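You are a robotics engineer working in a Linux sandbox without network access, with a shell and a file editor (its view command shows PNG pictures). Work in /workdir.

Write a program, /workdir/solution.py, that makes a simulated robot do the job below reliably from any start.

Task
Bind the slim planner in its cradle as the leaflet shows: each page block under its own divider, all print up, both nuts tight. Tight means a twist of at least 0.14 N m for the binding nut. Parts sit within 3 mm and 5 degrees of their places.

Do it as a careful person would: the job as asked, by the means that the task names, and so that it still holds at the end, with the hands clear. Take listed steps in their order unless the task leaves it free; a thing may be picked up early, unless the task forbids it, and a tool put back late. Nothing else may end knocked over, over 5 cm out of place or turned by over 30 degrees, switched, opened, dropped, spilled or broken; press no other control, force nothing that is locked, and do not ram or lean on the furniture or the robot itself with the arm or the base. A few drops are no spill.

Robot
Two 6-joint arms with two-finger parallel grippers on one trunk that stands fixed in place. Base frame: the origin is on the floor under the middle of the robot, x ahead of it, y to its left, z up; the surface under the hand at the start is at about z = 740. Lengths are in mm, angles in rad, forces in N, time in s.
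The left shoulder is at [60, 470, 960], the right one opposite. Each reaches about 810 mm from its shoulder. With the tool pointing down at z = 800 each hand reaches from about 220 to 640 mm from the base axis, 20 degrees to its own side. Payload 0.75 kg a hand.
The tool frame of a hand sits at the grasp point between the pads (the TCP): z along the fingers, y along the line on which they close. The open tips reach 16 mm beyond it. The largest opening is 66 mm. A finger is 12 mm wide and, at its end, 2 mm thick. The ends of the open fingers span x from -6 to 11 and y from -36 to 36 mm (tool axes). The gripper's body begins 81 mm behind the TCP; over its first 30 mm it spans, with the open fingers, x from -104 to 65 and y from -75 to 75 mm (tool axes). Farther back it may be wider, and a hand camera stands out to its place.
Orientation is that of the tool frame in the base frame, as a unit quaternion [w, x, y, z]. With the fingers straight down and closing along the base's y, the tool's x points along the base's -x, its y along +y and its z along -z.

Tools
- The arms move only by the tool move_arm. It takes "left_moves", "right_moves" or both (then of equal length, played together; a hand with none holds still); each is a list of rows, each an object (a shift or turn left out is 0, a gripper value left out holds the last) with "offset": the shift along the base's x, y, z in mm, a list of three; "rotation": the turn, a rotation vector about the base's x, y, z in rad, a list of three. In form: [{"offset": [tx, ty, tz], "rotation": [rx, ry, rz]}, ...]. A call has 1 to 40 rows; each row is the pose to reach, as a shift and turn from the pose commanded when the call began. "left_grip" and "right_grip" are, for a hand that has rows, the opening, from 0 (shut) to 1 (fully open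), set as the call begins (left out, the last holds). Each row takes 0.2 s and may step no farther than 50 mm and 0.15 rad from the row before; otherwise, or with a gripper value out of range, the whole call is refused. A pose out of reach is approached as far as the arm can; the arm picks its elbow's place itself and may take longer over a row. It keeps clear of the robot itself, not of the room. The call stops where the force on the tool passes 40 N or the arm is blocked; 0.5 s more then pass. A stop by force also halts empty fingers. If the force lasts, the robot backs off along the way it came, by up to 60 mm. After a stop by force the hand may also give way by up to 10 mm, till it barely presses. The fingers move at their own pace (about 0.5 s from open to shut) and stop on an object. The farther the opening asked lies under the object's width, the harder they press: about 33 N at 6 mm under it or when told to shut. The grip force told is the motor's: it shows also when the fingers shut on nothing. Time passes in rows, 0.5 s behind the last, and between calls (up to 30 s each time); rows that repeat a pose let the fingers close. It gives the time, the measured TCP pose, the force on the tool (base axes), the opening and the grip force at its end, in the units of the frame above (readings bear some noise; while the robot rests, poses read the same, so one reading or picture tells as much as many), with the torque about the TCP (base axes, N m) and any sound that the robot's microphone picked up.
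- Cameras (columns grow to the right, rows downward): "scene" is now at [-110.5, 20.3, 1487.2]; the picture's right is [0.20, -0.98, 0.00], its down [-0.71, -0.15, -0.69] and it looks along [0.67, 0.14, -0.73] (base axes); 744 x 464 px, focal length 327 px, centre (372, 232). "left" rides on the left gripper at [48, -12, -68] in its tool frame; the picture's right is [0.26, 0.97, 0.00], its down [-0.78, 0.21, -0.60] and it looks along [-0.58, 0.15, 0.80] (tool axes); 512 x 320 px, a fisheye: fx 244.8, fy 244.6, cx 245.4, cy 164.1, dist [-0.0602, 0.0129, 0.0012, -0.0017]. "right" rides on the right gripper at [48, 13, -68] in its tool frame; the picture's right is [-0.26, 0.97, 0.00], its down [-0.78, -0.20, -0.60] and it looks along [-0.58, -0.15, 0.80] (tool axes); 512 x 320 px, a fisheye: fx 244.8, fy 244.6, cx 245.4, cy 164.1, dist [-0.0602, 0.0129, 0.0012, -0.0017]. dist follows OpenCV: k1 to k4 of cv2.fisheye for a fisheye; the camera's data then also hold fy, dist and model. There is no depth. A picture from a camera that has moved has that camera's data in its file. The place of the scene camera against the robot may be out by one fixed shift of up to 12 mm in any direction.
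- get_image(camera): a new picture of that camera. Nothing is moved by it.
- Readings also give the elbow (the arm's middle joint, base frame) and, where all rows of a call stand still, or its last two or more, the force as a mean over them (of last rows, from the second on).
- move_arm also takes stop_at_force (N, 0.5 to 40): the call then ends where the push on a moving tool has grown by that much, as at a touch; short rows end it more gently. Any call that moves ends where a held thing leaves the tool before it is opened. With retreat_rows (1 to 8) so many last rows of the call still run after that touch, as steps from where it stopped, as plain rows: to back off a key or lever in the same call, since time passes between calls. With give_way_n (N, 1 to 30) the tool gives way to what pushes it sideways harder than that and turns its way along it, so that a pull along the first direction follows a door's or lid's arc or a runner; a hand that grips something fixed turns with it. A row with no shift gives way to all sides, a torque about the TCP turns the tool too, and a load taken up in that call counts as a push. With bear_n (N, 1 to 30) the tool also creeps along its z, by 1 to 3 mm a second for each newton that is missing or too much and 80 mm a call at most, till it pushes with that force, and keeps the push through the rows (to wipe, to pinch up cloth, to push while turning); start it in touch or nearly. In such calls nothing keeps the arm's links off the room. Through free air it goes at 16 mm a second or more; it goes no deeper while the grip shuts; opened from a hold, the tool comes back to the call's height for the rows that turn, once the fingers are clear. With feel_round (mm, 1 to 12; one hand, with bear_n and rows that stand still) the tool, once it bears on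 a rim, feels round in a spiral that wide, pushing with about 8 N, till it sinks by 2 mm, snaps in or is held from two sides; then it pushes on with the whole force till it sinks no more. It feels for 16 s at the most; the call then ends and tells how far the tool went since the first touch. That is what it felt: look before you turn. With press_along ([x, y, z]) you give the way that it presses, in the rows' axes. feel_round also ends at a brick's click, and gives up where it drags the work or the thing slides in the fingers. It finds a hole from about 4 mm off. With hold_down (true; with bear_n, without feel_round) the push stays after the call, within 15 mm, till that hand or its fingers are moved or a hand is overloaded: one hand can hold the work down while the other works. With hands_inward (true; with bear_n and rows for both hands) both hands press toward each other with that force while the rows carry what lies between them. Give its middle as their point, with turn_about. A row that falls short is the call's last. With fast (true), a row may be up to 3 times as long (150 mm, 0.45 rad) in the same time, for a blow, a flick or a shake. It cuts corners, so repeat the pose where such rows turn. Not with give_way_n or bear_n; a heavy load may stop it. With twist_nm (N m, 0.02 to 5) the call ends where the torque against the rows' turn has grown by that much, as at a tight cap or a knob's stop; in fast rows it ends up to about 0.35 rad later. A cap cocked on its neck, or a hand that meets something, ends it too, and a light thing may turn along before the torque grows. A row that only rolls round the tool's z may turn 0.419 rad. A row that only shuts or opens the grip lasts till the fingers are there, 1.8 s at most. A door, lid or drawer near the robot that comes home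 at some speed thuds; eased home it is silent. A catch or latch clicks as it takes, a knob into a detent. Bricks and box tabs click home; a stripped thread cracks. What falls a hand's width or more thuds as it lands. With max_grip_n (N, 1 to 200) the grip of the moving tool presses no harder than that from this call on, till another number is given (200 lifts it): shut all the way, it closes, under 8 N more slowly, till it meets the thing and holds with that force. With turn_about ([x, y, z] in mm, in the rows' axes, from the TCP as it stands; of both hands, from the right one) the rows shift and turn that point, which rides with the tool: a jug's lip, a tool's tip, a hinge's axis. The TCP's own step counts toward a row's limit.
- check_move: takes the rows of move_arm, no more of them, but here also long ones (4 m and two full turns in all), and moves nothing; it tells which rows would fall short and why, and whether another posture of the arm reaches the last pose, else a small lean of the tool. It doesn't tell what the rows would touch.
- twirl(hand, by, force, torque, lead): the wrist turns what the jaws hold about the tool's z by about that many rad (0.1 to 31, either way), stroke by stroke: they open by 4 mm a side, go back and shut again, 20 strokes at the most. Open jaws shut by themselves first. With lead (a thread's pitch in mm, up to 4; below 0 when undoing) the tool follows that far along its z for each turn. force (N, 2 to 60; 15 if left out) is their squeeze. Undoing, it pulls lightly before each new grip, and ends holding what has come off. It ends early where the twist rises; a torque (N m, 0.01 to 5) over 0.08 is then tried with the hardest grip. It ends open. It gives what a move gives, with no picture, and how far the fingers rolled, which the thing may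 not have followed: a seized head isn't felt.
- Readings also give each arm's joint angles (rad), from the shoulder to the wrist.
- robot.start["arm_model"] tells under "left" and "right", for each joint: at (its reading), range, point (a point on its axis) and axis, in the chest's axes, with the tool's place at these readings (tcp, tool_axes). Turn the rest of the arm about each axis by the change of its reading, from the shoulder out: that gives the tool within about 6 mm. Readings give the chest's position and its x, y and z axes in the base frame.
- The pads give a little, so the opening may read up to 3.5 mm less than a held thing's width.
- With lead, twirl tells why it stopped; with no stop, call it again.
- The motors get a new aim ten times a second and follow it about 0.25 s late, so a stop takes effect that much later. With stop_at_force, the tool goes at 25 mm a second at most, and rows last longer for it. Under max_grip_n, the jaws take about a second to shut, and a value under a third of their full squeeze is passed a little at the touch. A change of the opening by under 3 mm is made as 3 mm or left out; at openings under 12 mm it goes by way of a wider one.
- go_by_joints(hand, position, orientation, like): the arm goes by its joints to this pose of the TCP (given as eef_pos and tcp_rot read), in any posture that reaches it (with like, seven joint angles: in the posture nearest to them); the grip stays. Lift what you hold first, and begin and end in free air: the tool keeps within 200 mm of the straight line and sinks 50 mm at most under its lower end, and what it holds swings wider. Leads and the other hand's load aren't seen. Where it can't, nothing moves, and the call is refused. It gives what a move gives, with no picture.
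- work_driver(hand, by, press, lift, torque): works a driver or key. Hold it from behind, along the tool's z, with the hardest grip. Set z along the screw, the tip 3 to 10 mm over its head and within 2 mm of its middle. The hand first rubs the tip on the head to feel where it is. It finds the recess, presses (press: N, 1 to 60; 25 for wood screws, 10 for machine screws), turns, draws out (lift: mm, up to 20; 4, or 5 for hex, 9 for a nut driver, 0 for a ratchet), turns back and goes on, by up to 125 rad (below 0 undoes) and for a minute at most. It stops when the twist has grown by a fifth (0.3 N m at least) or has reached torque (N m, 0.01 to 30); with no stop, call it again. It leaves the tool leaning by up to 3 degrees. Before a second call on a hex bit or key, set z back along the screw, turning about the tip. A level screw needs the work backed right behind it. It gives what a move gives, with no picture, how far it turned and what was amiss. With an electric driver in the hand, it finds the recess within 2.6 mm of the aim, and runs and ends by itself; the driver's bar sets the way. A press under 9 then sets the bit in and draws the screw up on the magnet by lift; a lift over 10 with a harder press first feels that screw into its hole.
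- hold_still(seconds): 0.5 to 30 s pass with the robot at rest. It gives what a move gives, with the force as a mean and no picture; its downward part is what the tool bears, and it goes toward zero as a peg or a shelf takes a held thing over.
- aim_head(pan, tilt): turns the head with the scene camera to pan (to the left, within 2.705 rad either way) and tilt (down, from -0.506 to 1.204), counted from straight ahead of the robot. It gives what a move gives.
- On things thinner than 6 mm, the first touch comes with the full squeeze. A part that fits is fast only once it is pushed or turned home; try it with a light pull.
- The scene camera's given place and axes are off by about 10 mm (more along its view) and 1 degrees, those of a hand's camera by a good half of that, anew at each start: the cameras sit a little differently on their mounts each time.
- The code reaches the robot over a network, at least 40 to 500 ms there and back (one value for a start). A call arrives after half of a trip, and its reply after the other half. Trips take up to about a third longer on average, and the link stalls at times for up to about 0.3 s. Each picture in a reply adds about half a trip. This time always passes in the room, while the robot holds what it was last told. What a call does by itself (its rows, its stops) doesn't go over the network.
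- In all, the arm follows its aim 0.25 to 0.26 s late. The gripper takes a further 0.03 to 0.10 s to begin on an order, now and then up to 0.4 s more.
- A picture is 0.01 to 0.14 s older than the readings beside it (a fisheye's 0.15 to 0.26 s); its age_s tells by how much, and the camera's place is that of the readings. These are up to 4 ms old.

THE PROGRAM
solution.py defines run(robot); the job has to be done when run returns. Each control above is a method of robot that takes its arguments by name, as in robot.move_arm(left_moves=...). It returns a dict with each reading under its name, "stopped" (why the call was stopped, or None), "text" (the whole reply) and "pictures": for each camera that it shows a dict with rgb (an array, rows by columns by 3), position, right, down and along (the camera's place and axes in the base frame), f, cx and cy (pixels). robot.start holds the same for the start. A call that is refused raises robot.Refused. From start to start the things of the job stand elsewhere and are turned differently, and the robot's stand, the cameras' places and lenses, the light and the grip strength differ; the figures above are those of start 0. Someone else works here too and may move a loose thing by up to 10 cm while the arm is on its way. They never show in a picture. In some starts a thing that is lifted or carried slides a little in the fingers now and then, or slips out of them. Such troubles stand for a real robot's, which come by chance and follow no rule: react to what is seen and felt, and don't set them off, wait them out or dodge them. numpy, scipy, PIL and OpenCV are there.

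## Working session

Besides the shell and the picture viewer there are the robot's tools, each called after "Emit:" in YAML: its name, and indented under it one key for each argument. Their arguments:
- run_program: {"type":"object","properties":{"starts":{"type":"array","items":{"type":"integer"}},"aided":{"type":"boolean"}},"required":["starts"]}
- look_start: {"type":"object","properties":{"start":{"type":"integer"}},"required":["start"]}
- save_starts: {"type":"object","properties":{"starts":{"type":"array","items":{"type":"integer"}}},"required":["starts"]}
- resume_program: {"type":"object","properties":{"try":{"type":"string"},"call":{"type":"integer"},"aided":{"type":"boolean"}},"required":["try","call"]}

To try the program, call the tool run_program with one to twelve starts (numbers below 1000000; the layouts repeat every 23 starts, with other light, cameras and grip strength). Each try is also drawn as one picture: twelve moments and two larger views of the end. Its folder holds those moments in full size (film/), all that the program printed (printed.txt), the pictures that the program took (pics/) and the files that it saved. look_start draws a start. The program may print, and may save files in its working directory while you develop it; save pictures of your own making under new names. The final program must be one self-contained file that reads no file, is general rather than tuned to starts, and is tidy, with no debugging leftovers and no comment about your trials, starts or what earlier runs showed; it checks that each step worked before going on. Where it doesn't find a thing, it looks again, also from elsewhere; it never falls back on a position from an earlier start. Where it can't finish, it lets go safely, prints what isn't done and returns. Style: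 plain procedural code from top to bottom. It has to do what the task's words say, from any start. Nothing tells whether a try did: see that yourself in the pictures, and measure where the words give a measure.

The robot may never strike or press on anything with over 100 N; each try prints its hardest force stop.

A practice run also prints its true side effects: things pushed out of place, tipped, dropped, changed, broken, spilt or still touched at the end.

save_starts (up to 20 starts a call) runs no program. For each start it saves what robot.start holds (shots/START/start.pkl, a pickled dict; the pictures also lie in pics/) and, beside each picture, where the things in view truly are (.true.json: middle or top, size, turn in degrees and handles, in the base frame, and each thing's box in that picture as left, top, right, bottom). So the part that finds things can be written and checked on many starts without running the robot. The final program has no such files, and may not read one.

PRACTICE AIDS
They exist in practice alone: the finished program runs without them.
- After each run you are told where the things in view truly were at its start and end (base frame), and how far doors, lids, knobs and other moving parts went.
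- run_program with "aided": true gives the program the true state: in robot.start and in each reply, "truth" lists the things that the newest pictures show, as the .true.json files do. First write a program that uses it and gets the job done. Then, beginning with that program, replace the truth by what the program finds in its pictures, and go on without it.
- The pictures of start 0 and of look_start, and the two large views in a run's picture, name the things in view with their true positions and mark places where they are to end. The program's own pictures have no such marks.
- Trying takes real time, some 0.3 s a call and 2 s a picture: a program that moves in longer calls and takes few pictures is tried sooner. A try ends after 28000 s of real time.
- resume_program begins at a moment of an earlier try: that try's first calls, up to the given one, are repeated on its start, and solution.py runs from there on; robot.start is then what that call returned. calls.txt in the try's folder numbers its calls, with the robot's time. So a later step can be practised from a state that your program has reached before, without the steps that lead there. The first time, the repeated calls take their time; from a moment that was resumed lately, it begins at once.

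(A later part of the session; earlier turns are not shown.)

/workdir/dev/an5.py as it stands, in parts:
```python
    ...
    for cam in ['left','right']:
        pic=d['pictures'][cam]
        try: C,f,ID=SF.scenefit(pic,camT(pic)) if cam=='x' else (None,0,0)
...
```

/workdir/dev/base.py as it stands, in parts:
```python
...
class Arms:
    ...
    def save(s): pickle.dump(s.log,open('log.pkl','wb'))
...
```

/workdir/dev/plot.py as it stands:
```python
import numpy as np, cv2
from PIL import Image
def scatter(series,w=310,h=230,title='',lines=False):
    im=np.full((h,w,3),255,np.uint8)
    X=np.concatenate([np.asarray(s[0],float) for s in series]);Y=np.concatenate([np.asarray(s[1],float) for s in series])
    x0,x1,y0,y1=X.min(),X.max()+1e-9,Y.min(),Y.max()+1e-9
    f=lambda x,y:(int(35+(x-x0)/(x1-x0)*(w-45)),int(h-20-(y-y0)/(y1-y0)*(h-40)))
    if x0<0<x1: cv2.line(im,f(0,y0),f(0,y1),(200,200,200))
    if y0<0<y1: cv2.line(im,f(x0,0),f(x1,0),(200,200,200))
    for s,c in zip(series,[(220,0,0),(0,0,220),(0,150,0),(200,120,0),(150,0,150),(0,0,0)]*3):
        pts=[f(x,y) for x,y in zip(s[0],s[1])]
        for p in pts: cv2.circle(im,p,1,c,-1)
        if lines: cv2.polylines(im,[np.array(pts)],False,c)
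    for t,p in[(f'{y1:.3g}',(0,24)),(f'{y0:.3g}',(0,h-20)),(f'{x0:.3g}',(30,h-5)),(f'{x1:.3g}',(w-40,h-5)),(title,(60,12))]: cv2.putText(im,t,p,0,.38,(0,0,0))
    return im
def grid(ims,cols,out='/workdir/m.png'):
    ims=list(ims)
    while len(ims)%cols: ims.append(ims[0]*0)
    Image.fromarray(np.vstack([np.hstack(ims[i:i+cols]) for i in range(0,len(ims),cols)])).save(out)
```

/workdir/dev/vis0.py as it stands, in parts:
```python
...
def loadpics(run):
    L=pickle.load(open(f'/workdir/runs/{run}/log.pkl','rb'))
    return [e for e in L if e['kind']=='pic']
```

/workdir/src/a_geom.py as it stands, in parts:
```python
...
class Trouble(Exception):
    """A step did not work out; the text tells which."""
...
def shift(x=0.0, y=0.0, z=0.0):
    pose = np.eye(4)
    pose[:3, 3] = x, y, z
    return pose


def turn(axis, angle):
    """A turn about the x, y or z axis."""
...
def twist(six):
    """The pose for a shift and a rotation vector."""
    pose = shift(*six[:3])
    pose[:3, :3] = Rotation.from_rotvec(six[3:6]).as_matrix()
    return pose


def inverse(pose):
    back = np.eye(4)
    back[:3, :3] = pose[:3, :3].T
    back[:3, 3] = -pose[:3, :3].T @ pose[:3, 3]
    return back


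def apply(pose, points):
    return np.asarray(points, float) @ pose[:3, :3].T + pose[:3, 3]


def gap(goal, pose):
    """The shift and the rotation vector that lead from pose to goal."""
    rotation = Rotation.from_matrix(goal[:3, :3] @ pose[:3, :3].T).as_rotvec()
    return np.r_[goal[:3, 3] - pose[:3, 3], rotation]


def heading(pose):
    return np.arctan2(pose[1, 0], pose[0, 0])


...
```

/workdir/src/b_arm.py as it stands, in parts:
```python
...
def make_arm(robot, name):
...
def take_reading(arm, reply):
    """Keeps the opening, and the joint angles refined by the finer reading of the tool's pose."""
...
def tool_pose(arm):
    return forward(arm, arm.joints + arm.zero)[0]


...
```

```bash
cd /workdir && cat dev/scenefit.py dev/an7.py dev/an6.py; ls runs/009_start0 runs/009_start0/pics | head -30
```

```text
import sys; sys.path.insert(0,'/workdir/dev')
from geo import *
HUE=dict(pink=350,yellow=48,green=110,teal=172,blue=212)
RGB=dict(pink=(230,100,120),yellow=(250,210,40),green=(80,190,60),blue=(90,150,220),teal=(20,130,115))
LAY=[('pink','b',at(480,-207,764)),('pink','d',at(480,303,759)),('yellow','b',at(622,270,764,90)),('yellow','d',at(480,-117,759)),('green','b',at(480,213,764)),('green','d',at(480,-297,759)),
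     ('blue','b',at(622,80,764,90)),('blue','d',at(480,123,759)),('teal','c',at(625,-110,760,90)),('teal','c',at(485,0,766))]
def classes(rgb):
    hsv=cv2.cvtColor(cv2.GaussianBlur(rgb,(0,0),1).astype(np.float32)/255,cv2.COLOR_RGB2HSV)
    return {c:((np.abs((hsv[...,0]-h+180)%360-180)<(9 if c=='yellow' else 22))&(hsv[...,1]>(.55 if c=='yellow' else .3))&(hsv[...,2]>.2)).astype(np.float32) for c,h in HUE.items()}
def sample(img,uv): return map_coordinates(img,[uv[...,1],uv[...,0]],order=1,cval=0)
def scenefit(pic,C,coarse=True):
    cl=classes(pic['rgb']); dark=cv2.dilate((cv2.GaussianBlur(pic['rgb'].max(2),(0,0),1.5)<22).astype(np.uint8),np.ones((5,5))).astype(np.float32)
    if coarse:
        pts={}
        for c,k,O in LAY:
            L,W=(156,60) if k=='c' else (148,51)
            g=np.array([[x,y,0] for x in np.linspace(-L/2+4,L/2-4,10) for y in ([14,21] if k=='b' else [-W/2+4,0,W/2-4])])
            pts.setdefault(c,[]).append(tf(O,g))
        pts={c:np.vstack(v) for c,v in pts.items()}
        for step,rng in((8,4),(3,3)):
            best=(-1,)
            for dx in np.arange(-rng,rng+1)*step:
              for dy in np.arange(-rng,rng+1)*step:
                for da in(-2,0,2):
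                    D=C.copy(); D[:3,:3]=Rot.from_rotvec([dy/400,dx/400,np.radians(da*step/8)]).as_matrix()@C[:3,:3]
                    I=inv(D); sc=sum(sample(cl[c],proj(pic,tf(I,p))).sum() for c,p in pts.items())
                    if sc>best[0]: best=(sc,D)
            C=best[1]
    imgs=[(chroma(pic,RGB[c]) if k!='b' else pic['rgb'].max(2).astype(np.float32)) for c,k,O in LAY]
    for w in(10,7,4,3,2,2):
        PP=[];EE=[];NN=[];ID=[]
        for i,((c,k,O),img) in enumerate(zip(LAY,imgs)):
            P,N=rect(*((156,60) if k=='c' else (148,51)))
            T=inv(C)@O; cam=inv(T)[:3,3]
            e,n,ok=edges(pic,img,T,P,N,w)
            a=proj(pic,tf(T,P)); b=proj(pic,tf(T,P-[0,0,7 if k=='b' else 2.5]))
            ok&=((b-a)*n).sum(1)<0.7
            ok&=(np.linalg.norm(tf(T,P),axis=1)<280)&(sample(dark,proj(pic,tf(T,P-N*3)))<.1)
            PP.append(tf(O,P[ok]));EE.append(e[ok]);NN.append(n[ok]);ID+= [i]*ok.sum()
        PP,EE,NN=map(np.vstack,(PP,EE,NN))
        f=lambda x:((proj(pic,tf(inv(C@se3(x)),PP))-EE)*NN).sum(1)
        r=least_squares(f,np.zeros(6),loss='cauchy',f_scale=max(.3,w/6),x_scale=[1,1,1,.005,.005,.005]); C=C@se3(r.x)
    return C,r.fun,np.array(ID)
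if __name__=='__main__':
    for s in sys.argv[1:]:
        E=loadpics(f'009_start{s}'); out=[]
        for e in E[11:]:
            C=camT(e['pic']); Ct,res,ID=scenefit(e['pic'],C)
            out.append(dict(h=e['cam'],C=C,Ct=Ct,n=len(res),inl=(np.abs(res)<.6).mean(),prev=e['prev'],cmd=e['cmd']))
        print(s,np.array([o['inl'] for o in out]).round(2))
        pickle.dump(out,open(f'/workdir/dev/cal{s}.pkl','wb'))
import sys; sys.path.insert(0,'/workdir/dev')
from an3 import *
from scipy.ndimage import map_coordinates, gaussian_filter1d
np.set_printoptions(precision=2,suppress=True,linewidth=220)
MOUNT={(0,'left'):[1,2,0,1,-2,-1],(0,'right'):[-2,4,13,-5,-6,-1],(1,'left'):[2,7,-3,10,4,-3],(1,'right'):[1,-1,1,-13,-3,-7],(2,'left'):[4,7,-13,6,9,3],(2,'right'):[-1,3,8,-1,7,7],(3,'left'):[1,-2,11,-3,-4,-2],(3,'right'):[0,0,3,-4,-2,-2],(6,'left'):[8,-5,6,3,-3,3],(6,'right'):[1,2,1,-12,6,6]}
def model(g,w):
    # g: xa,xb,z,y0,t0,ka,ya,kb,yb
    P=[];D=[];O=[]
    for sg in(-1,1):
        A=np.array([g[0],w/2+g[3],g[2]]);B=np.array([g[1],w/2+g[3],g[2]]);B2=B+[0,g[4],0]
        da=np.array([-g[5],g[6],-1]);db=np.array([g[7],g[8],-1]); m=np.array([1,sg,1])
        for t in np.linspace(.25,.75,4): P.append((A+(B-A)*t)*m);D.append((B-A)*m/10);O.append([0,0,1])
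        for t in np.arange(2,26,2.): P.append((A+da*t)*m);D.append(da*m);O.append([-1,-sg*.3,0])
        for t in np.arange(2,20,1.5): P.append((B2+db*t)*m);D.append(db*m);O.append([.5,sg,.5])
    return map(np.array,(P,D,O))
def find(pic,T,P,D,O,w):
    img=-pic['rgb'].astype(np.float32).mean(2)
    a=proj(pic,tf(T,P)); t=proj(pic,tf(T,P+D*.1))-a; o=proj(pic,tf(T,P+O*.1))-a
    n=np.stack([t[:,1],-t[:,0]],1); n/=np.linalg.norm(n,axis=1,keepdims=True); n*=np.sign((n*o).sum(1))[:,None]
    s=np.arange(-w,w+.01,.25); uv=a[:,None]+n[:,None]*s[None,:,None]
    pr=map_coordinates(img,[uv[...,1],uv[...,0]],order=1,mode='nearest'); g=-gaussian_filter1d(pr,3,axis=1,order=1)*4
    k=g.argmax(1); ok=(k>0)&(k<len(s)-1)&(g.max(1)>15)
    return a+n*s[k][:,None],n,ok
data=[]
for i,((s,h),m) in enumerate(MOUNT.items()):
    E=loadpics(f'009_start{s}')
    for k in(0,1,2):
        e=E[k+(0 if h=='left' else 5)]; data.append((i,h,e['pic'],e['prev'][h+'_grip_width']))
m0=np.array(list(MOUNT.values()),float); g0=np.array([-1,9,15,0,1,.22,0,.3,.3]); x=np.r_[g0,m0.ravel()]
cam=lambda x,i,h:inv(CAMnom(h)@se3(x[9+6*i:15+6*i]*[1,1,1,.001,.001,.001]))
for w in(14,10,6,3,3):
    F=[find(pic,cam(x,i,h),*model(x,wd),w) for i,h,pic,wd in data]
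    def res(x):
        r=[(((proj(pic,tf(cam(x,i,h),list(model(x,wd))[0]))-e)*n).sum(1)*ok) for (i,h,pic,wd),(e,n,ok) in zip(data,F)]
        return np.r_[np.concatenate(r),((x[9:].reshape(-1,6)-m0)/[3,3,3,5,5,5]).ravel()*.3]
    r=least_squares(res,x,loss='cauchy',f_scale=max(.4,w/6),max_nfev=15); x=r.x
    print(w,x[:9],np.median(np.abs(r.fun)),np.mean(np.abs(r.fun)<.6))
for i,((s,h),m) in enumerate(MOUNT.items()): print(s,h,inv(cam(x,i,h))[:3,3],x[9+6*i:15+6*i]-m0[i])
ims=[]
for i,h,pic,wd in data[:6]+data[12:18]:
    o=cv2.resize(pic['rgb'][40:240,100:420],None,fx=1.5,fy=1.5)
    for u in proj(pic,tf(cam(x,i,h),list(model(x,wd))[0])): cv2.circle(o,tuple(np.round((u-[100,40]+.5)*1.5-.5).astype(int)),1,(255,0,0),-1)
    ims.append(o)
from plot import grid; grid(ims,4)
import sys; sys.path.insert(0,'/workdir/dev')
from an3 import *
from scipy.ndimage import map_coordinates, gaussian_filter1d
np.set_printoptions(precision=2,suppress=True,linewidth=220)
MOUNT={(0,'left'):[1,2,0,1,-2,-1],(0,'right'):[-2,4,13,-5,-6,-1],(1,'left'):[2,7,-3,10,4,-3],(1,'right'):[1,-1,1,-13,-3,-7],(2,'left'):[4,7,-13,6,9,3],(2,'right'):[-1,3,8,-1,7,7],(3,'left'):[1,-2,11,-3,-4,-2],(3,'right'):[0,0,3,-4,-2,-2],(6,'left'):[8,-5,6,3,-3,3],(6,'right'):[1,2,1,-12,6,6]}
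# back-project the finger silhouettes on their inner faces
ims=[]
for (s,h),m in MOUNT.items():
    E=loadpics(f'009_start{s}'); e=E[0 if h=='left' else 5]; pic=e['pic']
    C=CAMnom(h)@se3(np.r_[m[:3],np.array(m[3:])/1000])
    for sg in(-1,1):
        X,Z=np.meshgrid(np.arange(-20,20,.25),np.arange(-25,30,.25))
        uv=proj(pic,tf(inv(C),np.stack([X,X*0+sg*33,Z],-1))).astype(np.float32)
        o=cv2.remap(pic['rgb'],uv[...,0],uv[...,1],cv2.INTER_CUBIC); o=(255*(o/255)**.5).astype(np.uint8)
        cv2.line(o,(80,0),(80,220),(255,0,0)); cv2.line(o,(0,100),(160,100),(255,0,0)); cv2.line(o,(0,164),(160,164),(0,0,255))
        ims.append(o)
Image.fromarray(np.vstack([np.hstack(ims[:10]),np.hstack(ims[10:])])).save('/workdir/m.png')
runs/009_start0:
calls.txt
film
film.png
log.pkl
pics
printed.txt
solution.py

runs/009_start0/pics:
000_left.json
000_left.png
000_right.json
000_right.png
000_scene.json
000_scene.png
005_left.json
005_left.png
007_left.json
007_left.png
009_left.json
009_left.png
012_left.json
012_left.png
014_left.json
014_left.png
021_right.json
021_right.png
023_right.json
023_right.png
```

View /workdir/runs/010_start0/film.png

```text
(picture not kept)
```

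```bash
cd /workdir && python3 -c "
import sys; sys.path.insert(0,'dev')
from vis0 import *
E=loadpics('009_start0')
print(E[0].keys(), E[0]['pic'].keys())
ims=[E[i]['pic']['rgb'] for i in (0,11,14,17,20,23)]
ims=[im[::-1,::-1] for im in ims]
a=np.vstack([np.hstack(ims[:3]),np.hstack(ims[3:])])
s=E[10]['pic']['rgb']
pad=np.zeros((464,a.shape[1],3),np.uint8); pad[:,:744]=s
Image.fromarray(np.vstack([a,pad])).save('m.png')
"; cat shots/0/*scene*.true.json 2>/dev/null | head -c 1500; ls shots/0 shots/0/*
```

```text
dict_keys(['kind', 'cmd', 'r', 'cam', 'pic', 'prev']) dict_keys(['position', 'right', 'down', 'along', 'f', 'cx', 'cy', 'fy', 'dist', 'model', 'age_s', 'rgb'])
shots/0/start.pkl

shots/0:
pics
start.pkl

shots/0/pics:
000_left.json
000_left.png
000_left.true.json
000_right.json
000_right.png
000_right.true.json
000_scene.json
000_scene.png
000_scene.true.json
```

View /workdir/m.png

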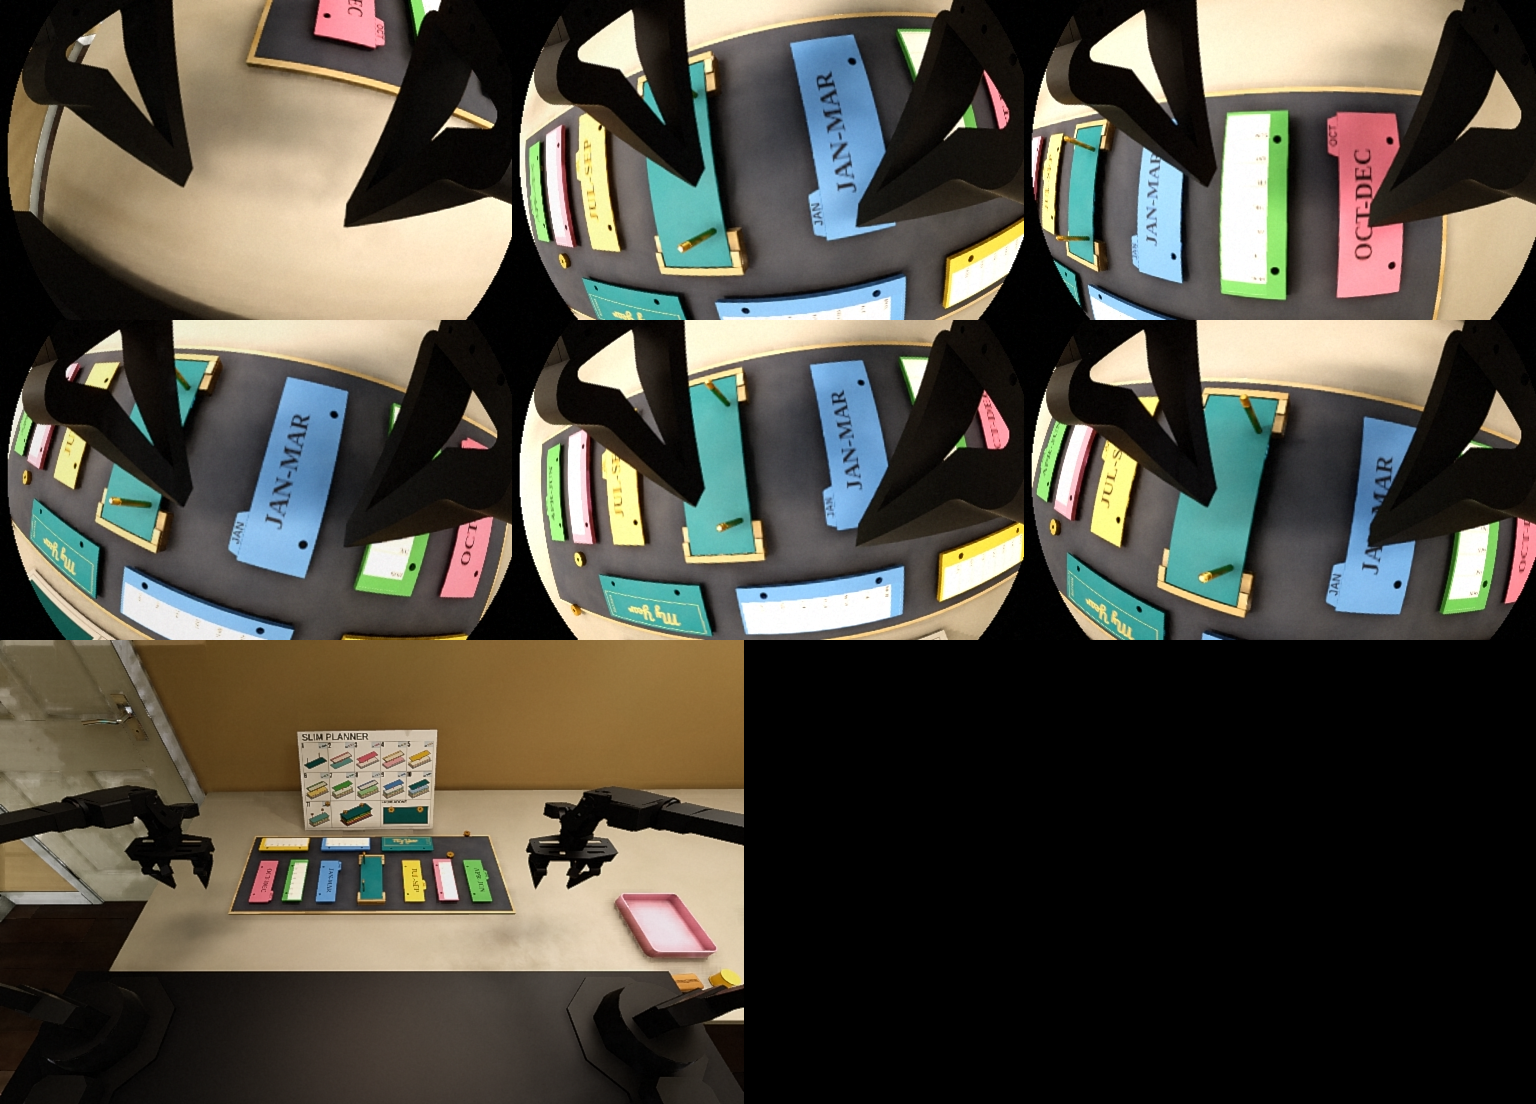

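```bash
cd /workdir && cat > src/c_sight.py <<'EOF'
# ---------------------------------------------------------------- pictures

HUES = dict(pink=(353, 22, 0.28), yellow=(50, 14, 0.52), green=(106, 28, 0.3), teal=(173, 20, 0.38), blue=(212, 16, 0.27))
PAINTS = dict(pink=(230, 100, 120), yellow=(250, 210, 40), green=(80, 190, 60), teal=(20, 130, 115), blue=(90, 150, 220))
FINGER_HULL = np.array([[-1.2, 0, 15.6], [8.6, 0, 15.6], [8.6, 2, 15.6], [-1.2, 2, 15.6], [-22, 0, -40], [-22, 26, -40],
                        [21, 26, -40], [13, 0, -40], [-26, 0, -75], [-26, 40, -75], [24, 40, -75], [15, -2, -75]])


def project(view, points):
    """The pixels of points given in the camera's axes."""
    lens = view.lens
    if 'dist' not in lens:
        return points[..., :2] / np.maximum(points[..., 2:], 1) * lens['f'] + [lens['cx'], lens['cy']]
    radius = np.hypot(points[..., 0], points[..., 1]) + 1e-9
    angle = np.arctan2(radius, points[..., 2])
    bent = angle * np.polyval([*lens['dist'][::-1], 1], np.minimum(angle, 1.5) ** 2)
    return points[..., :2] * (bent / radius)[..., None] * [lens['f'], lens['fy']] + [lens['cx'], lens['cy']]


def sample(image, pixels):
    return map_coordinates(image, [pixels[..., 1], pixels[..., 0]], order=1, cval=0.0)


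def make_view(picture, camera):
    """A picture with its camera's pose, its maps of the parts' colours, and the map of where it shows the room."""
    rgb = np.asarray(picture['rgb'], np.float32)
    hue, saturation, value = cv2.split(cv2.cvtColor(cv2.GaussianBlur(rgb, (0, 0), 0.7) / 255, cv2.COLOR_RGB2HSV))
    maps = {colour: (np.abs((hue - middle + 180) % 360 - 180) < spread) & (saturation > least) & (value > 0.17)
            for colour, (middle, spread, least) in HUES.items()}
    maps['white'] = (saturation < 0.27) & (value > 0.6)
    clear = np.zeros(rgb.shape[:2], np.float32)
    clear[3:-3, 3:-3] = 1
    return SimpleNamespace(lens=picture, rgb=rgb, camera=camera, clear=clear,
                           maps={name: found.astype(np.float32) for name, found in maps.items()})


def look(arm):
    """A view from a hand's camera, with the fingers and the lens's rim masked."""
    view = make_view(arm.robot.get_image(camera=arm.name)['pictures'][arm.name], tool_pose(arm) @ arm.mount)
    view.arm, view.joints, view.opening = arm, arm.joints.copy(), arm.opening
    mask_fingers(view)
    return view


def mask_fingers(view):
    rows, columns = np.indices(view.clear.shape)
    view.clear[np.hypot(columns - view.lens['cx'], rows - view.lens['cy']) > 242] = 0
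    for side in (-1, 1):
        corners = apply(inverse(view.arm.mount), (FINGER_HULL + [0, view.opening / 2, 0]) * [1, side, 1])
        for face in itertools.combinations(corners, 3):
            rim = np.linspace(face, np.roll(face, 1, axis=0), 6, axis=1).reshape(-1, 3)
            outline = np.round(project(view, rim)).astype(np.int32)
            cv2.fillPoly(view.clear, [outline], 0)
            cv2.polylines(view.clear, [outline], True, 0, 7)


# ---------------------------------------------------------------- fitting outlines to edges

def find_edges(view, image, pose, points, along, outward, window, least):
    """Where the image falls most steeply across an outline, given in the camera's axes by pose.

    Gives the pixels, the directions across the outline, and which of the points were found."""
    pixels = project(view, apply(pose, points))
    tangent = project(view, apply(pose, points + 0.1 * along)) - pixels
    across = tangent[:, ::-1] * [1, -1] / (np.linalg.norm(tangent, axis=1, keepdims=True) + 1e-9)
    across *= np.sign(np.sum(across * (project(view, apply(pose, points + 0.1 * outward)) - pixels), axis=1))[:, None]
    steps = np.arange(-window - 3, window + 3.01, 0.25)
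    profiles = sample(image, pixels[:, None] + across[:, None] * steps[:, None])
    fall = -4 * gaussian_filter1d(profiles, 3, axis=1, order=1, mode='nearest')
    each, peak = np.arange(len(points)), fall[:, 12:-12].argmax(axis=1) + 12
    before, top, after = fall[each, peak - 1], fall[each, peak], fall[each, peak + 1]
    found = (top > least) & (top >= before) & (top >= after)
    finer = np.clip((after - before) / (2 * (2 * top - before - after) + 1e-9), -1, 1)
    return pixels + across * (steps[peak] + finer / 4)[:, None], across, found


def misses(view, pose, points, edges, across):
    return np.sum((edges - project(view, apply(pose, points))) * across, axis=1)


def solve(residuals, start, sigma, soft, rounds=6):
    """Robust least squares, with the unknowns held to about sigma round zero.

    Gives the unknowns, the residuals, and the information that the residuals hold on the unknowns."""
    unknowns, sigma = np.array(start, float), np.array(sigma, float)
    for _ in range(rounds):
        now = residuals(unknowns)
        slope = np.array([residuals(unknowns + 1e-5 * unit) - now for unit in np.eye(len(sigma))]).T / 1e-5
        weighted = slope / (1 + (now / soft) ** 2)[:, None]
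        information = weighted.T @ slope
        unknowns -= np.linalg.solve(information + np.diag(sigma ** -2), weighted.T @ now + unknowns / sigma ** 2)
    return unknowns, residuals(unknowns), information


def finger_outline(opening):
    """Points on the fingers' outline as the hand's camera sees it, with their directions along it and outward."""
    rows = [([x, 0, 15.6], [1, 0, 0], [0, 0, 1]) for x in np.linspace(1.3, 6.1, 4)]
    rows += [([-1.2 - 0.36 * t, 0.1 * t, 15.6 - t], [-0.36, 0.1, -1], [-1, -0.3, 0]) for t in np.arange(2, 26, 2)]
    rows += [([8.6 + 0.2 * t, 1.96 + 0.43 * t, 15.6 - t], [0.2, 0.43, -1], [0.5, 1, 0.5]) for t in np.arange(2, 20, 1.5)]
    one = np.array(rows, float)
    one[:, 0, 1] += opening / 2
    return np.concatenate([one, one * [1, -1, 1]]).transpose(1, 0, 2)


def fit_mount(arm, views):
    """Finds how the camera sits on the hand from views of the fingers at several openings."""
    outlines = [finger_outline(view.opening) for view in views]
    images = [-view.rgb.mean(axis=2) for view in views]
    best = None
    for start in itertools.product((0, -6, 6), (0, -6, 6), (0, -8, 8)):
        change = np.r_[start, 0, 0, 0]
        for window in (16, 10, 5, 2.5):
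            edges = [find_edges(view, image, inverse(arm.mount @ twist(change)), *outline, window, 12)
                     for view, image, outline in zip(views, images, outlines)]

            def residuals(six):
                pose = inverse(arm.mount @ twist(six))
                return np.concatenate([misses(view, pose, outline[0], pixels, across)[found] / 0.5
                                       for view, outline, (pixels, across, found) in zip(views, outlines, edges)])

            change, left, information = solve(residuals, change, [8] * 3 + [0.01] * 3, window / 3)
        share = np.sum(np.abs(left) < 1.2) / sum(len(outline[0]) for outline in outlines)
        if best is None or share > best[0]:
            best = share, change, information
        if share > 0.8:
            break
    if best[0] < 0.5:
        raise Trouble(f'the {arm.name} camera does not show its fingers')
    arm.finger_fit = arm.mount = arm.mount @ twist(best[1])
    arm.finger_weight = weigher(best[2], [0.1] * 3 + [0.0005] * 3, [8] * 3 + [0.01] * 3)


def weigher(information, floor, ceiling):
    """The matrix that turns errors into standard deviations, which are kept between floor and ceiling."""
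    spread = np.linalg.inv(information + np.diag(np.power(ceiling, -2.0))) + np.diag(np.square(floor))
    return np.linalg.inv(np.linalg.cholesky(spread))


# ---------------------------------------------------------------- the sheets
# A sheet's pose lies in the middle of its printed face, with x along it and y toward its holes.

POST_SPAN, HOLE_RADIUS, POST_HEIGHT = 100.0, 3.25, 48.0
PAGE = (-71.0, 61.0, -24.2, 10.8)
TAB_LENGTH, TAB_WIDTH = 34.0, 8.0


def make_sheet(name, colour, size, tab=None):
    length, width, thickness = size
    holes = np.array([[x, 21.0 if 'cover' in name else 17.5, 0.0] for x in (-POST_SPAN / 2, POST_SPAN / 2)])
    rows = [([x, side * width / 2, 0], [0, side, 0]) for side in (-1, 1) for x in np.linspace(4 - length / 2, length / 2 - 4, 48)
            if side > 0 or tab is None or abs(x - tab) > TAB_LENGTH / 2 + 3]
    rows += [([side * length / 2, y, 0], [side, 0, 0]) for side in (-1, 1) for y in np.linspace(4 - width / 2, width / 2 - 4, 18)]
    rim = len(rows)
    if name != 'back cover':
        spokes = [turn('z', angle)[:3, 0] for angle in np.arange(14) * np.pi / 7]
        rows += [(hole + HOLE_RADIUS * spoke, -spoke) for hole in holes for spoke in spokes]
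    points, outward = np.array(rows, float).transpose(1, 0, 2)
    return SimpleNamespace(name=name, colour=colour, length=length, width=width, thickness=thickness, tab=tab, holes=holes,
                           points=points, outward=outward, on_hole=np.arange(len(rows)) >= rim, pose=None)


def leaflet_order():
    """The sheets from the bottom of the planner to its top."""
    sheets = [make_sheet('back cover', 'teal', (156, 60, 3))]
    for colour, tab in (('pink', -54), ('yellow', -18), ('green', 18), ('blue', 54)):
        sheets += [make_sheet(colour + ' block', colour, (148, 51, 7)), make_sheet(colour + ' divider', colour, (148, 51, 2), tab)]
    return sheets + [make_sheet('front cover', 'teal', (156, 60, 3))]


def pattern(sheet, x, y):
    """How much the sheet's colour, and white, speak for it at these places of its face."""
    beyond = np.maximum(np.abs(x) - sheet.length / 2, np.abs(y) - sheet.width / 2)
    if sheet.tab is not None:
        beyond = np.minimum(beyond, np.maximum(np.abs(x - sheet.tab) - TAB_LENGTH / 2, np.abs(y + sheet.width / 2) - TAB_WIDTH))
    colour = np.clip(-beyond, -1, 1) * (beyond < 9)
    colour[np.hypot(np.abs(x) - POST_SPAN / 2, y - sheet.holes[0, 1]) < HOLE_RADIUS] = -4
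    if 'block' not in sheet.name:
        return {sheet.colour: colour}
    page = (x > PAGE[0]) & (x < PAGE[1]) & (y > PAGE[2]) & (y < PAGE[3])
    return {sheet.colour: np.where(page, -0.7, np.where(colour > 0, 2 * colour, colour)), 'white': np.where(page, 0.7, -0.3 * np.abs(colour))}


def search(view, sheet, guess, reach, swing, taken=()):
    """The level pose within reach (mm) and swing (rad) of guess that suits the sheet's colours best, and how well (0 to 1).

    Places where the sheets in taken lie are left out."""
    cell, half = (2.0, 46) if reach < 150 else (3.0, 31)
    count = int(reach / cell) + half
    x, y = np.meshgrid(*[np.arange(-count, count + 1) * cell] * 2, indexing='ij')
    places = np.stack([x, y, 0 * x], axis=-1) + guess[:3, 3]
    pixels = project(view, apply(inverse(view.camera), places))
    clear = sample(view.clear, pixels)
    for other in taken:
        clear *= (np.abs(apply(inverse(other.pose), places)[..., :2]) > [other.length / 2, other.width / 2]).any(axis=-1)
    middle = np.s_[count - half:count + half + 1, count - half:count + half + 1]
    maps, best = {}, (-np.inf,)
    for angle in heading(guess) + np.linspace(-swing, swing, 2 * int(swing / 0.06) + 1):
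        cos, sin = np.cos(angle), np.sin(angle)
        weights = pattern(sheet, cos * x[middle] + sin * y[middle], cos * y[middle] - sin * x[middle])
        maps = maps or {name: sample(view.maps[name], pixels) * clear for name in weights}
        score = sum(cv2.matchTemplate(maps[name], weight.astype(np.float32), cv2.TM_CCORR) for name, weight in weights.items())
        i, j = np.unravel_index(score.argmax(), score.shape)
        if score[i, j] > best[0]:
            best = score[i, j], i, j, angle, sum(np.maximum(weight, 0) for weight in weights.values())
    score, i, j, angle, wanted = best
    seen = max(np.sum(wanted * clear[i:i + 2 * half + 1, j:j + 2 * half + 1]), 0.45 * wanted.sum())
    return shift(*places[i + half, j + half]) @ turn('z', angle), score / seen


def contrast(view, sheet):
    """An image in which the sheet is bright against its holes and the mat."""
    if 'block' in sheet.name:
        return view.rgb.max(axis=2)
    paint = np.subtract(PAINTS[sheet.colour], np.mean(PAINTS[sheet.colour]))
    return (view.rgb @ (paint / np.linalg.norm(paint))).astype(np.float32)


def fit_sheet(view, sheet, guess, sigma, windows=(9, 5, 3, 2)):
    """Fits the sheet's outline and holes, with its pose held to about sigma (in its own axes) round guess.

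    Gives the pose, the share of the outline in view that agrees, the same for each hole, and the information on the pose."""
    image, start, change = contrast(view, sheet), inverse(view.camera) @ guess, np.zeros(7)
    along = np.cross(sheet.outward, [0, 0, 1])
    for window in windows:
        pose = start @ twist(change)
        pixels, across, found = find_edges(view, image, pose, sheet.points, along, sheet.outward, window, 5)
        side = -misses(view, pose, sheet.points - [0, 0, sheet.thickness], project(view, apply(pose, sheet.points)), across)
        shown = (sample(view.clear, project(view, apply(pose, sheet.points))) > 0.99) & ((side < 0.7) | sheet.on_hole)
        used = shown & found

        def residuals(seven):
            return (misses(view, start @ twist(seven), sheet.points[used], pixels[used], across[used]) - seven[6]) / 0.5

        change, left, information = solve(residuals, change, [*sigma, 0.3], window / 2.5)
    good = np.zeros(len(used), bool)
    good[used] = np.abs(left) < 1.6
    holes = [np.sum(good & sheet.on_hole & (sheet.points[:, 0] * end > 0)) / 14 for end in (-1, 1)]
    information = information[:6, :6] - np.outer(information[6, :6], information[6, :6]) / (information[6, 6] + 0.3 ** -2)
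    return SimpleNamespace(pose=guess @ twist(change), share=good.sum() / max(shown.sum(), 0.4 * len(shown)), holes=holes,
                           information=information, bias=change[6])
EOF
cat > dev/lib.py <<'EOF'
import glob,sys,pickle,time
sys.path.insert(0,'/workdir/dev')
exec(''.join(open(f).read() for f in sorted(glob.glob('/workdir/src/*.py'))))
from PIL import Image
from plot import grid, scatter
np.set_printoptions(precision=2,suppress=True,linewidth=200)
START=pickle.load(open('/workdir/shots/0/start.pkl','rb'))
def new_arm(name): return make_arm(SimpleNamespace(start=START),name)
def old_view(arm,e):
    take_reading(arm,e['prev']); v=make_view(e['pic'],tool_pose(arm)@arm.mount); v.arm,v.joints,v.opening=arm,arm.joints.copy(),arm.opening; mask_fingers(v); return v
def old_pics(s): return [e for e in pickle.load(open(f'/workdir/runs/009_start{s}/log.pkl','rb')) if e['kind']=='pic']
def draw(view,items,k=1,mask=True,crop=None):
    im=view.rgb.copy()
    if mask: im[...,2]+=60*(1-view.clear)
    im=np.clip(im,0,255).astype(np.uint8)
    if k!=1: im=cv2.resize(im,None,fx=k,fy=k,interpolation=cv2.INTER_CUBIC)
    for P,c in items:
        for u in project(view,apply(inverse(view.camera),P)).reshape(-1,2):
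            u=np.round((u+.5)*k-.5).astype(int)
            if 0<=u[0]<im.shape[1] and 0<=u[1]<im.shape[0]: im[u[1],u[0]]=c
    return im
EOF
cat > dev/t1.py <<'EOF'
exec(open('/workdir/dev/lib.py').read())
ims=[]
for s in (0,1,2,3,6):
    E=old_pics(s)
    for n,k in(('left',0),('right',5)):
        arm=new_arm(n); m0=arm.mount.copy(); vs=[old_view(arm,e) for e in E[k:k+3]]
        t=time.time(); fit_mount(arm,vs); print(s,n,[v.opening for v in vs],gap(inverse(m0)@arm.mount,np.eye(4))*[1,1,1,1e3,1e3,1e3],time.time()-t, np.sqrt(np.diag(np.linalg.inv(arm.finger_weight.T@arm.finger_weight)))*[1,1,1,1e3,1e3,1e3])
        if s in(0,2):
            for j in(0,1,3): ims.append(draw(old_view(arm,E[k+j]),[]))
grid(ims,3)
EOF
python3 dev/t1.py
```

```text
0 left [66.0, 50.0, 20.0] [-0.5   3.69 -0.1   3.82  1.38 -4.24] 0.02689194679260254 [0.3  0.33 0.15 3.68 2.96 1.19]
0 right [66.0, 50.0, 20.0] [-3.67  4.57 12.41 -2.77  2.49 -4.5 ] 0.024298429489135742 [0.23 0.26 0.13 3.27 2.53 1.08]
1 left [66.1, 50.2, 20.1] [ 2.18  2.73 -2.85 -0.47 11.15 -2.21] 0.026138782501220703 [0.32 0.34 0.15 3.76 3.07 1.21]
1 right [66.1, 50.2, 20.1] [ 0.24  1.26 -0.26 -3.41  4.38 -9.55] 0.0249326229095459 [0.31 0.34 0.15 3.8  3.07 1.21]
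2 left [66.0, 50.1, 20.0] [  4.19   4.19 -12.67   1.45  13.4   -2.46] 0.02512359619140625 [0.38 0.42 0.17 4.14 3.4  1.29]
2 right [66.0, 50.1, 20.0] [-1.67  3.76  8.01 -0.07  0.12 10.32] 0.02578902244567871 [0.25 0.28 0.14 3.42 2.66 1.11]
3 left [66.0, 50.1, 20.1] [ 0.46 -1.61 11.54 -3.1  -5.62  4.76] 0.02476048469543457 [0.25 0.26 0.13 3.31 2.7  1.1 ]
3 right [66.0, 50.1, 20.1] [ 1.47  2.41  2.73  5.66 -9.01  4.21] 0.02511739730834961 [0.3  0.31 0.15 3.63 3.   1.18]
6 left [66.0, 49.9, 19.9] [ 6.07 -5.34  6.34  4.16  7.26  2.71] 0.025425434112548828 [0.26 0.29 0.14 3.53 2.74 1.1 ]
6 right [66.0, 49.9, 19.9] [ 1.62  3.88 -0.56 -5.49  5.22  4.71] 0.02595353126525879 [0.3  0.33 0.15 3.73 2.92 1.19]
```

View /workdir/m.png

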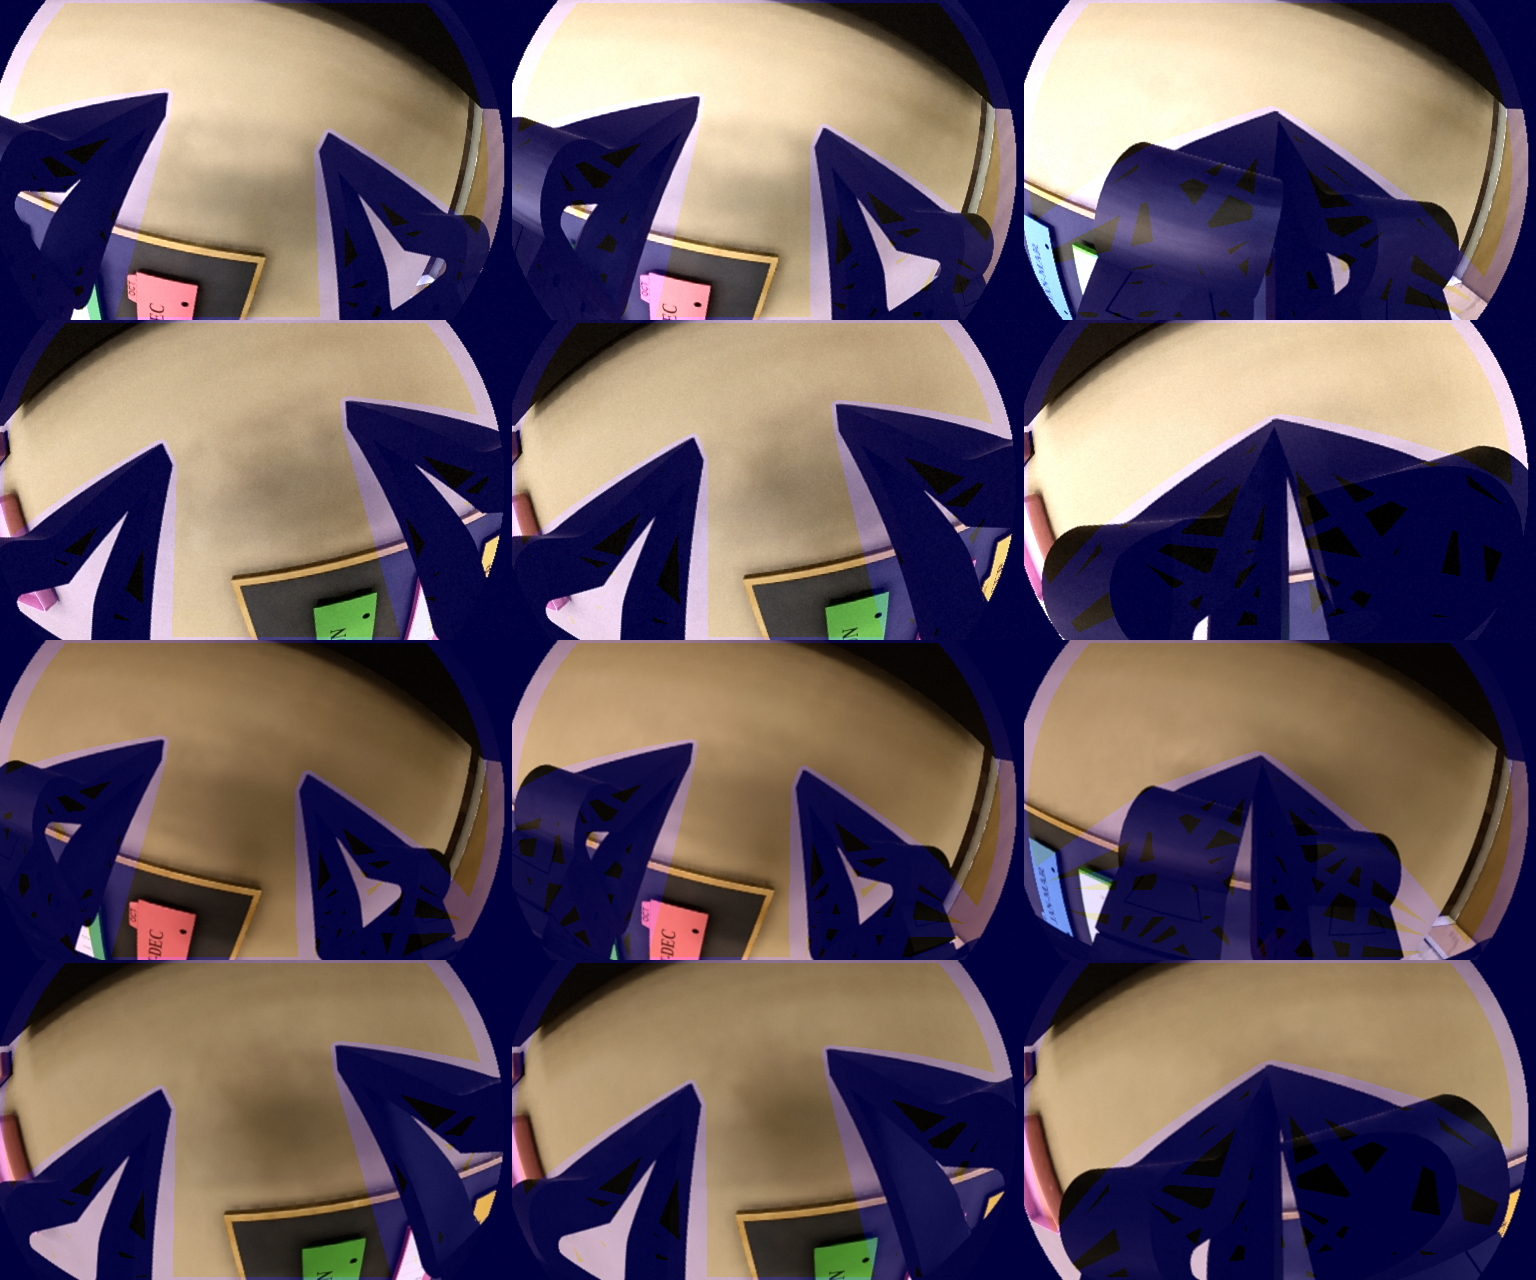

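```bash
cd /workdir && python3 - <<'EOF'
s=open('src/c_sight.py').read()
a=s.index("        for face in itertools.combinations(corners, 3):"); b=s.index("\n\n# ---------------------------------------------------------------- fitting")
s=s[:a]+"""        outline = cv2.convexHull(np.round(project(view, corners)).astype(np.int32))
        cv2.fillPoly(view.clear, [outline], 0)
        cv2.polylines(view.clear, [outline], True, 0, 7)
"""+s[b:]
s=s.replace("""[-22, 0, -40], [-22, 26, -40],
                        [21, 26, -40], [13, 0, -40], [-26, 0, -75], [-26, 40, -75], [24, 40, -75], [15, -2, -75]])""","""[-9, 2, -6], [-18, 3, -40],
                        [-20, 3, -75], [13, 0, -40], [15, -1, -75], [14, 13, -10], [24, 26, -40], [26, 40, -75]])""")
open('src/c_sight.py','w').write(s)
EOF
cat > dev/t2.py <<'EOF'
exec(open('/workdir/dev/lib.py').read())
TRUE={'back cover':(485,0,766,0),'pink block':(480,-207,764,0),'pink divider':(480,303,759,0),'yellow block':(622,270,764,90),'yellow divider':(480,-117,759,0),'green block':(480,213,764,0),'green divider':(480,-297,759,0),'blue block':(622,80,764,90),'blue divider':(480,123,759,0),'front cover':(625,-110,760,90)}
def tp(n): return shift(*TRUE[n][:3])@turn('z',np.radians(TRUE[n][3]))
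def camera_pose(p):
    T=shift(*p['position']); T[:3,:3]=Rotation.from_matrix(np.c_[p['right'],p['down'],p['along']]).as_matrix(); return T
if __name__=='__main__':
  for s in (0,1,2,3,6):
    E=old_pics(s); v=make_view(E[10]['pic'],camera_pose(E[10]['pic'])); t=time.time(); taken=[]
    for sh in leaflet_order():
        sh.pose,sc=search(v,sh,shift(520,0,762),450,np.pi,taken); taken.append(sh)
        print(s,sh.name,sh.pose[:2,3]-TRUE[sh.name][:2],round(np.degrees(heading(sh.pose))),round(sc,2),end=' | ')
    print(time.time()-t)
EOF
python3 dev/t2.py
```

```text
0 back cover [23.  3.] -180 0.89 | 0 pink block [31.  0.] 0 0.71 | 0 pink divider [25. 12.] 173 0.71 | 0 yellow block [18. 15.] 90 0.64 | 0 yellow divider [28. -6.] -173 0.73 | 0 green block [28. 12.] 0 0.72 | 0 green divider [10. -9.] 173 0.73 | 0 blue block [18. 10.] 90 0.78 | 0 blue divider [7. 6.] -173 0.74 | 0 front cover [153.  -4.] -90 0.86 | 1.4552834033966064
1 back cover [14. 12.] -180 0.89 | 1 pink block [25. 15.] 0 0.71 | 1 pink divider [1. 6.] -173 0.71 | 1 yellow block [12. 24.] 90 0.68 | 1 yellow divider [4. 9.] -177 0.77 | 1 green block [10. 18.] 0 0.76 | 1 green divider [ 7. 12.] 3 0.76 | 1 blue block [ 9. 19.] 90 0.79 | 1 blue divider [ 1. 12.] 3 0.8 | 1 front cover [129.  -4.] -90 0.84 | 1.4449717998504639
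2 back cover [11. -3.] 0 0.81 | 2 pink block [7. 0.] 0 0.65 | 2 pink divider [ -2. -12.] -173 0.7 | 2 yellow block [ 3. -3.] 90 0.56 | 2 yellow divider [13.  0.] 173 0.72 | 2 green block [7. 0.] 0 0.75 | 2 green divider [ 1. -3.] 177 0.74 | 2 blue block [0. 1.] 90 0.79 | 2 blue divider [-2. -3.] -173 0.76 | 2 front cover [117. -13.] -90 0.73 | 1.425917625427246
3 back cover [29. -9.] 0 0.87 | 3 pink block [ 43. -12.] 0 0.67 | 3 pink divider [19. -6.] 177 0.77 | 3 yellow block [21.  0.] 90 0.66 | 3 yellow divider [34. -9.] 173 0.73 | 3 green block [25. -3.] 0 0.77 | 3 green divider [ 22. -15.] -173 0.73 | 3 blue block [24. -2.] 90 0.77 | 3 blue divider [13. -6.] -173 0.76 | 3 front cover [171.   2.] -87 0.79 | 1.4419662952423096
6 back cover [  8. -24.] 0 0.87 | 6 pink block [ 10. -21.] 0 0.69 | 6 pink divider [ 19. -24.] -177 0.71 | 6 yellow block [ 12. -12.] 90 0.57 | 6 yellow divider [ -8. -24.] -7 0.75 | 6 green block [ 19. -12.] 0 0.7 | 6 green divider [-11. -33.] 173 0.73 | 6 blue block [  6. -17.] 90 0.66 | 6 blue divider [ -2. -18.] -177 0.73 | 6 front cover [141.  20.] -87 0.78 | 1.4392907619476318
```

```bash
cd /workdir && cat > dev/t3.py <<'EOF'
exec(open('/workdir/dev/t2.py').read().split("if __name__")[0])
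ims=[]
for s in (1,2,6):
    E=old_pics(s); v=make_view(E[10]['pic'],camera_pose(E[10]['pic']))
    x,y=np.meshgrid(np.arange(860,340,-1.25),np.arange(450,-450,-1.25),indexing='ij')
    px=project(v,apply(inverse(v.camera),np.stack([x,y,0*x+762],-1)))
    o=np.stack([sample(v.rgb[...,k],px) for k in range(3)],-1).astype(np.uint8)
    c=sum(sample(v.maps[n],px)[...,None]*np.array(PAINTS.get(n,(255,255,255))) for n in v.maps)
    c=np.clip(c,0,255).astype(np.uint8)
    for sh in leaflet_order():
        for p in apply(tp(sh.name),sh.points): c[int((860-p[0])/1.25),int((450-p[1])/1.25)]=(255,0,0)
    ims+=[o,c]
grid(ims,2)
EOF
python3 dev/t3.py
```

```text
(no output)
```

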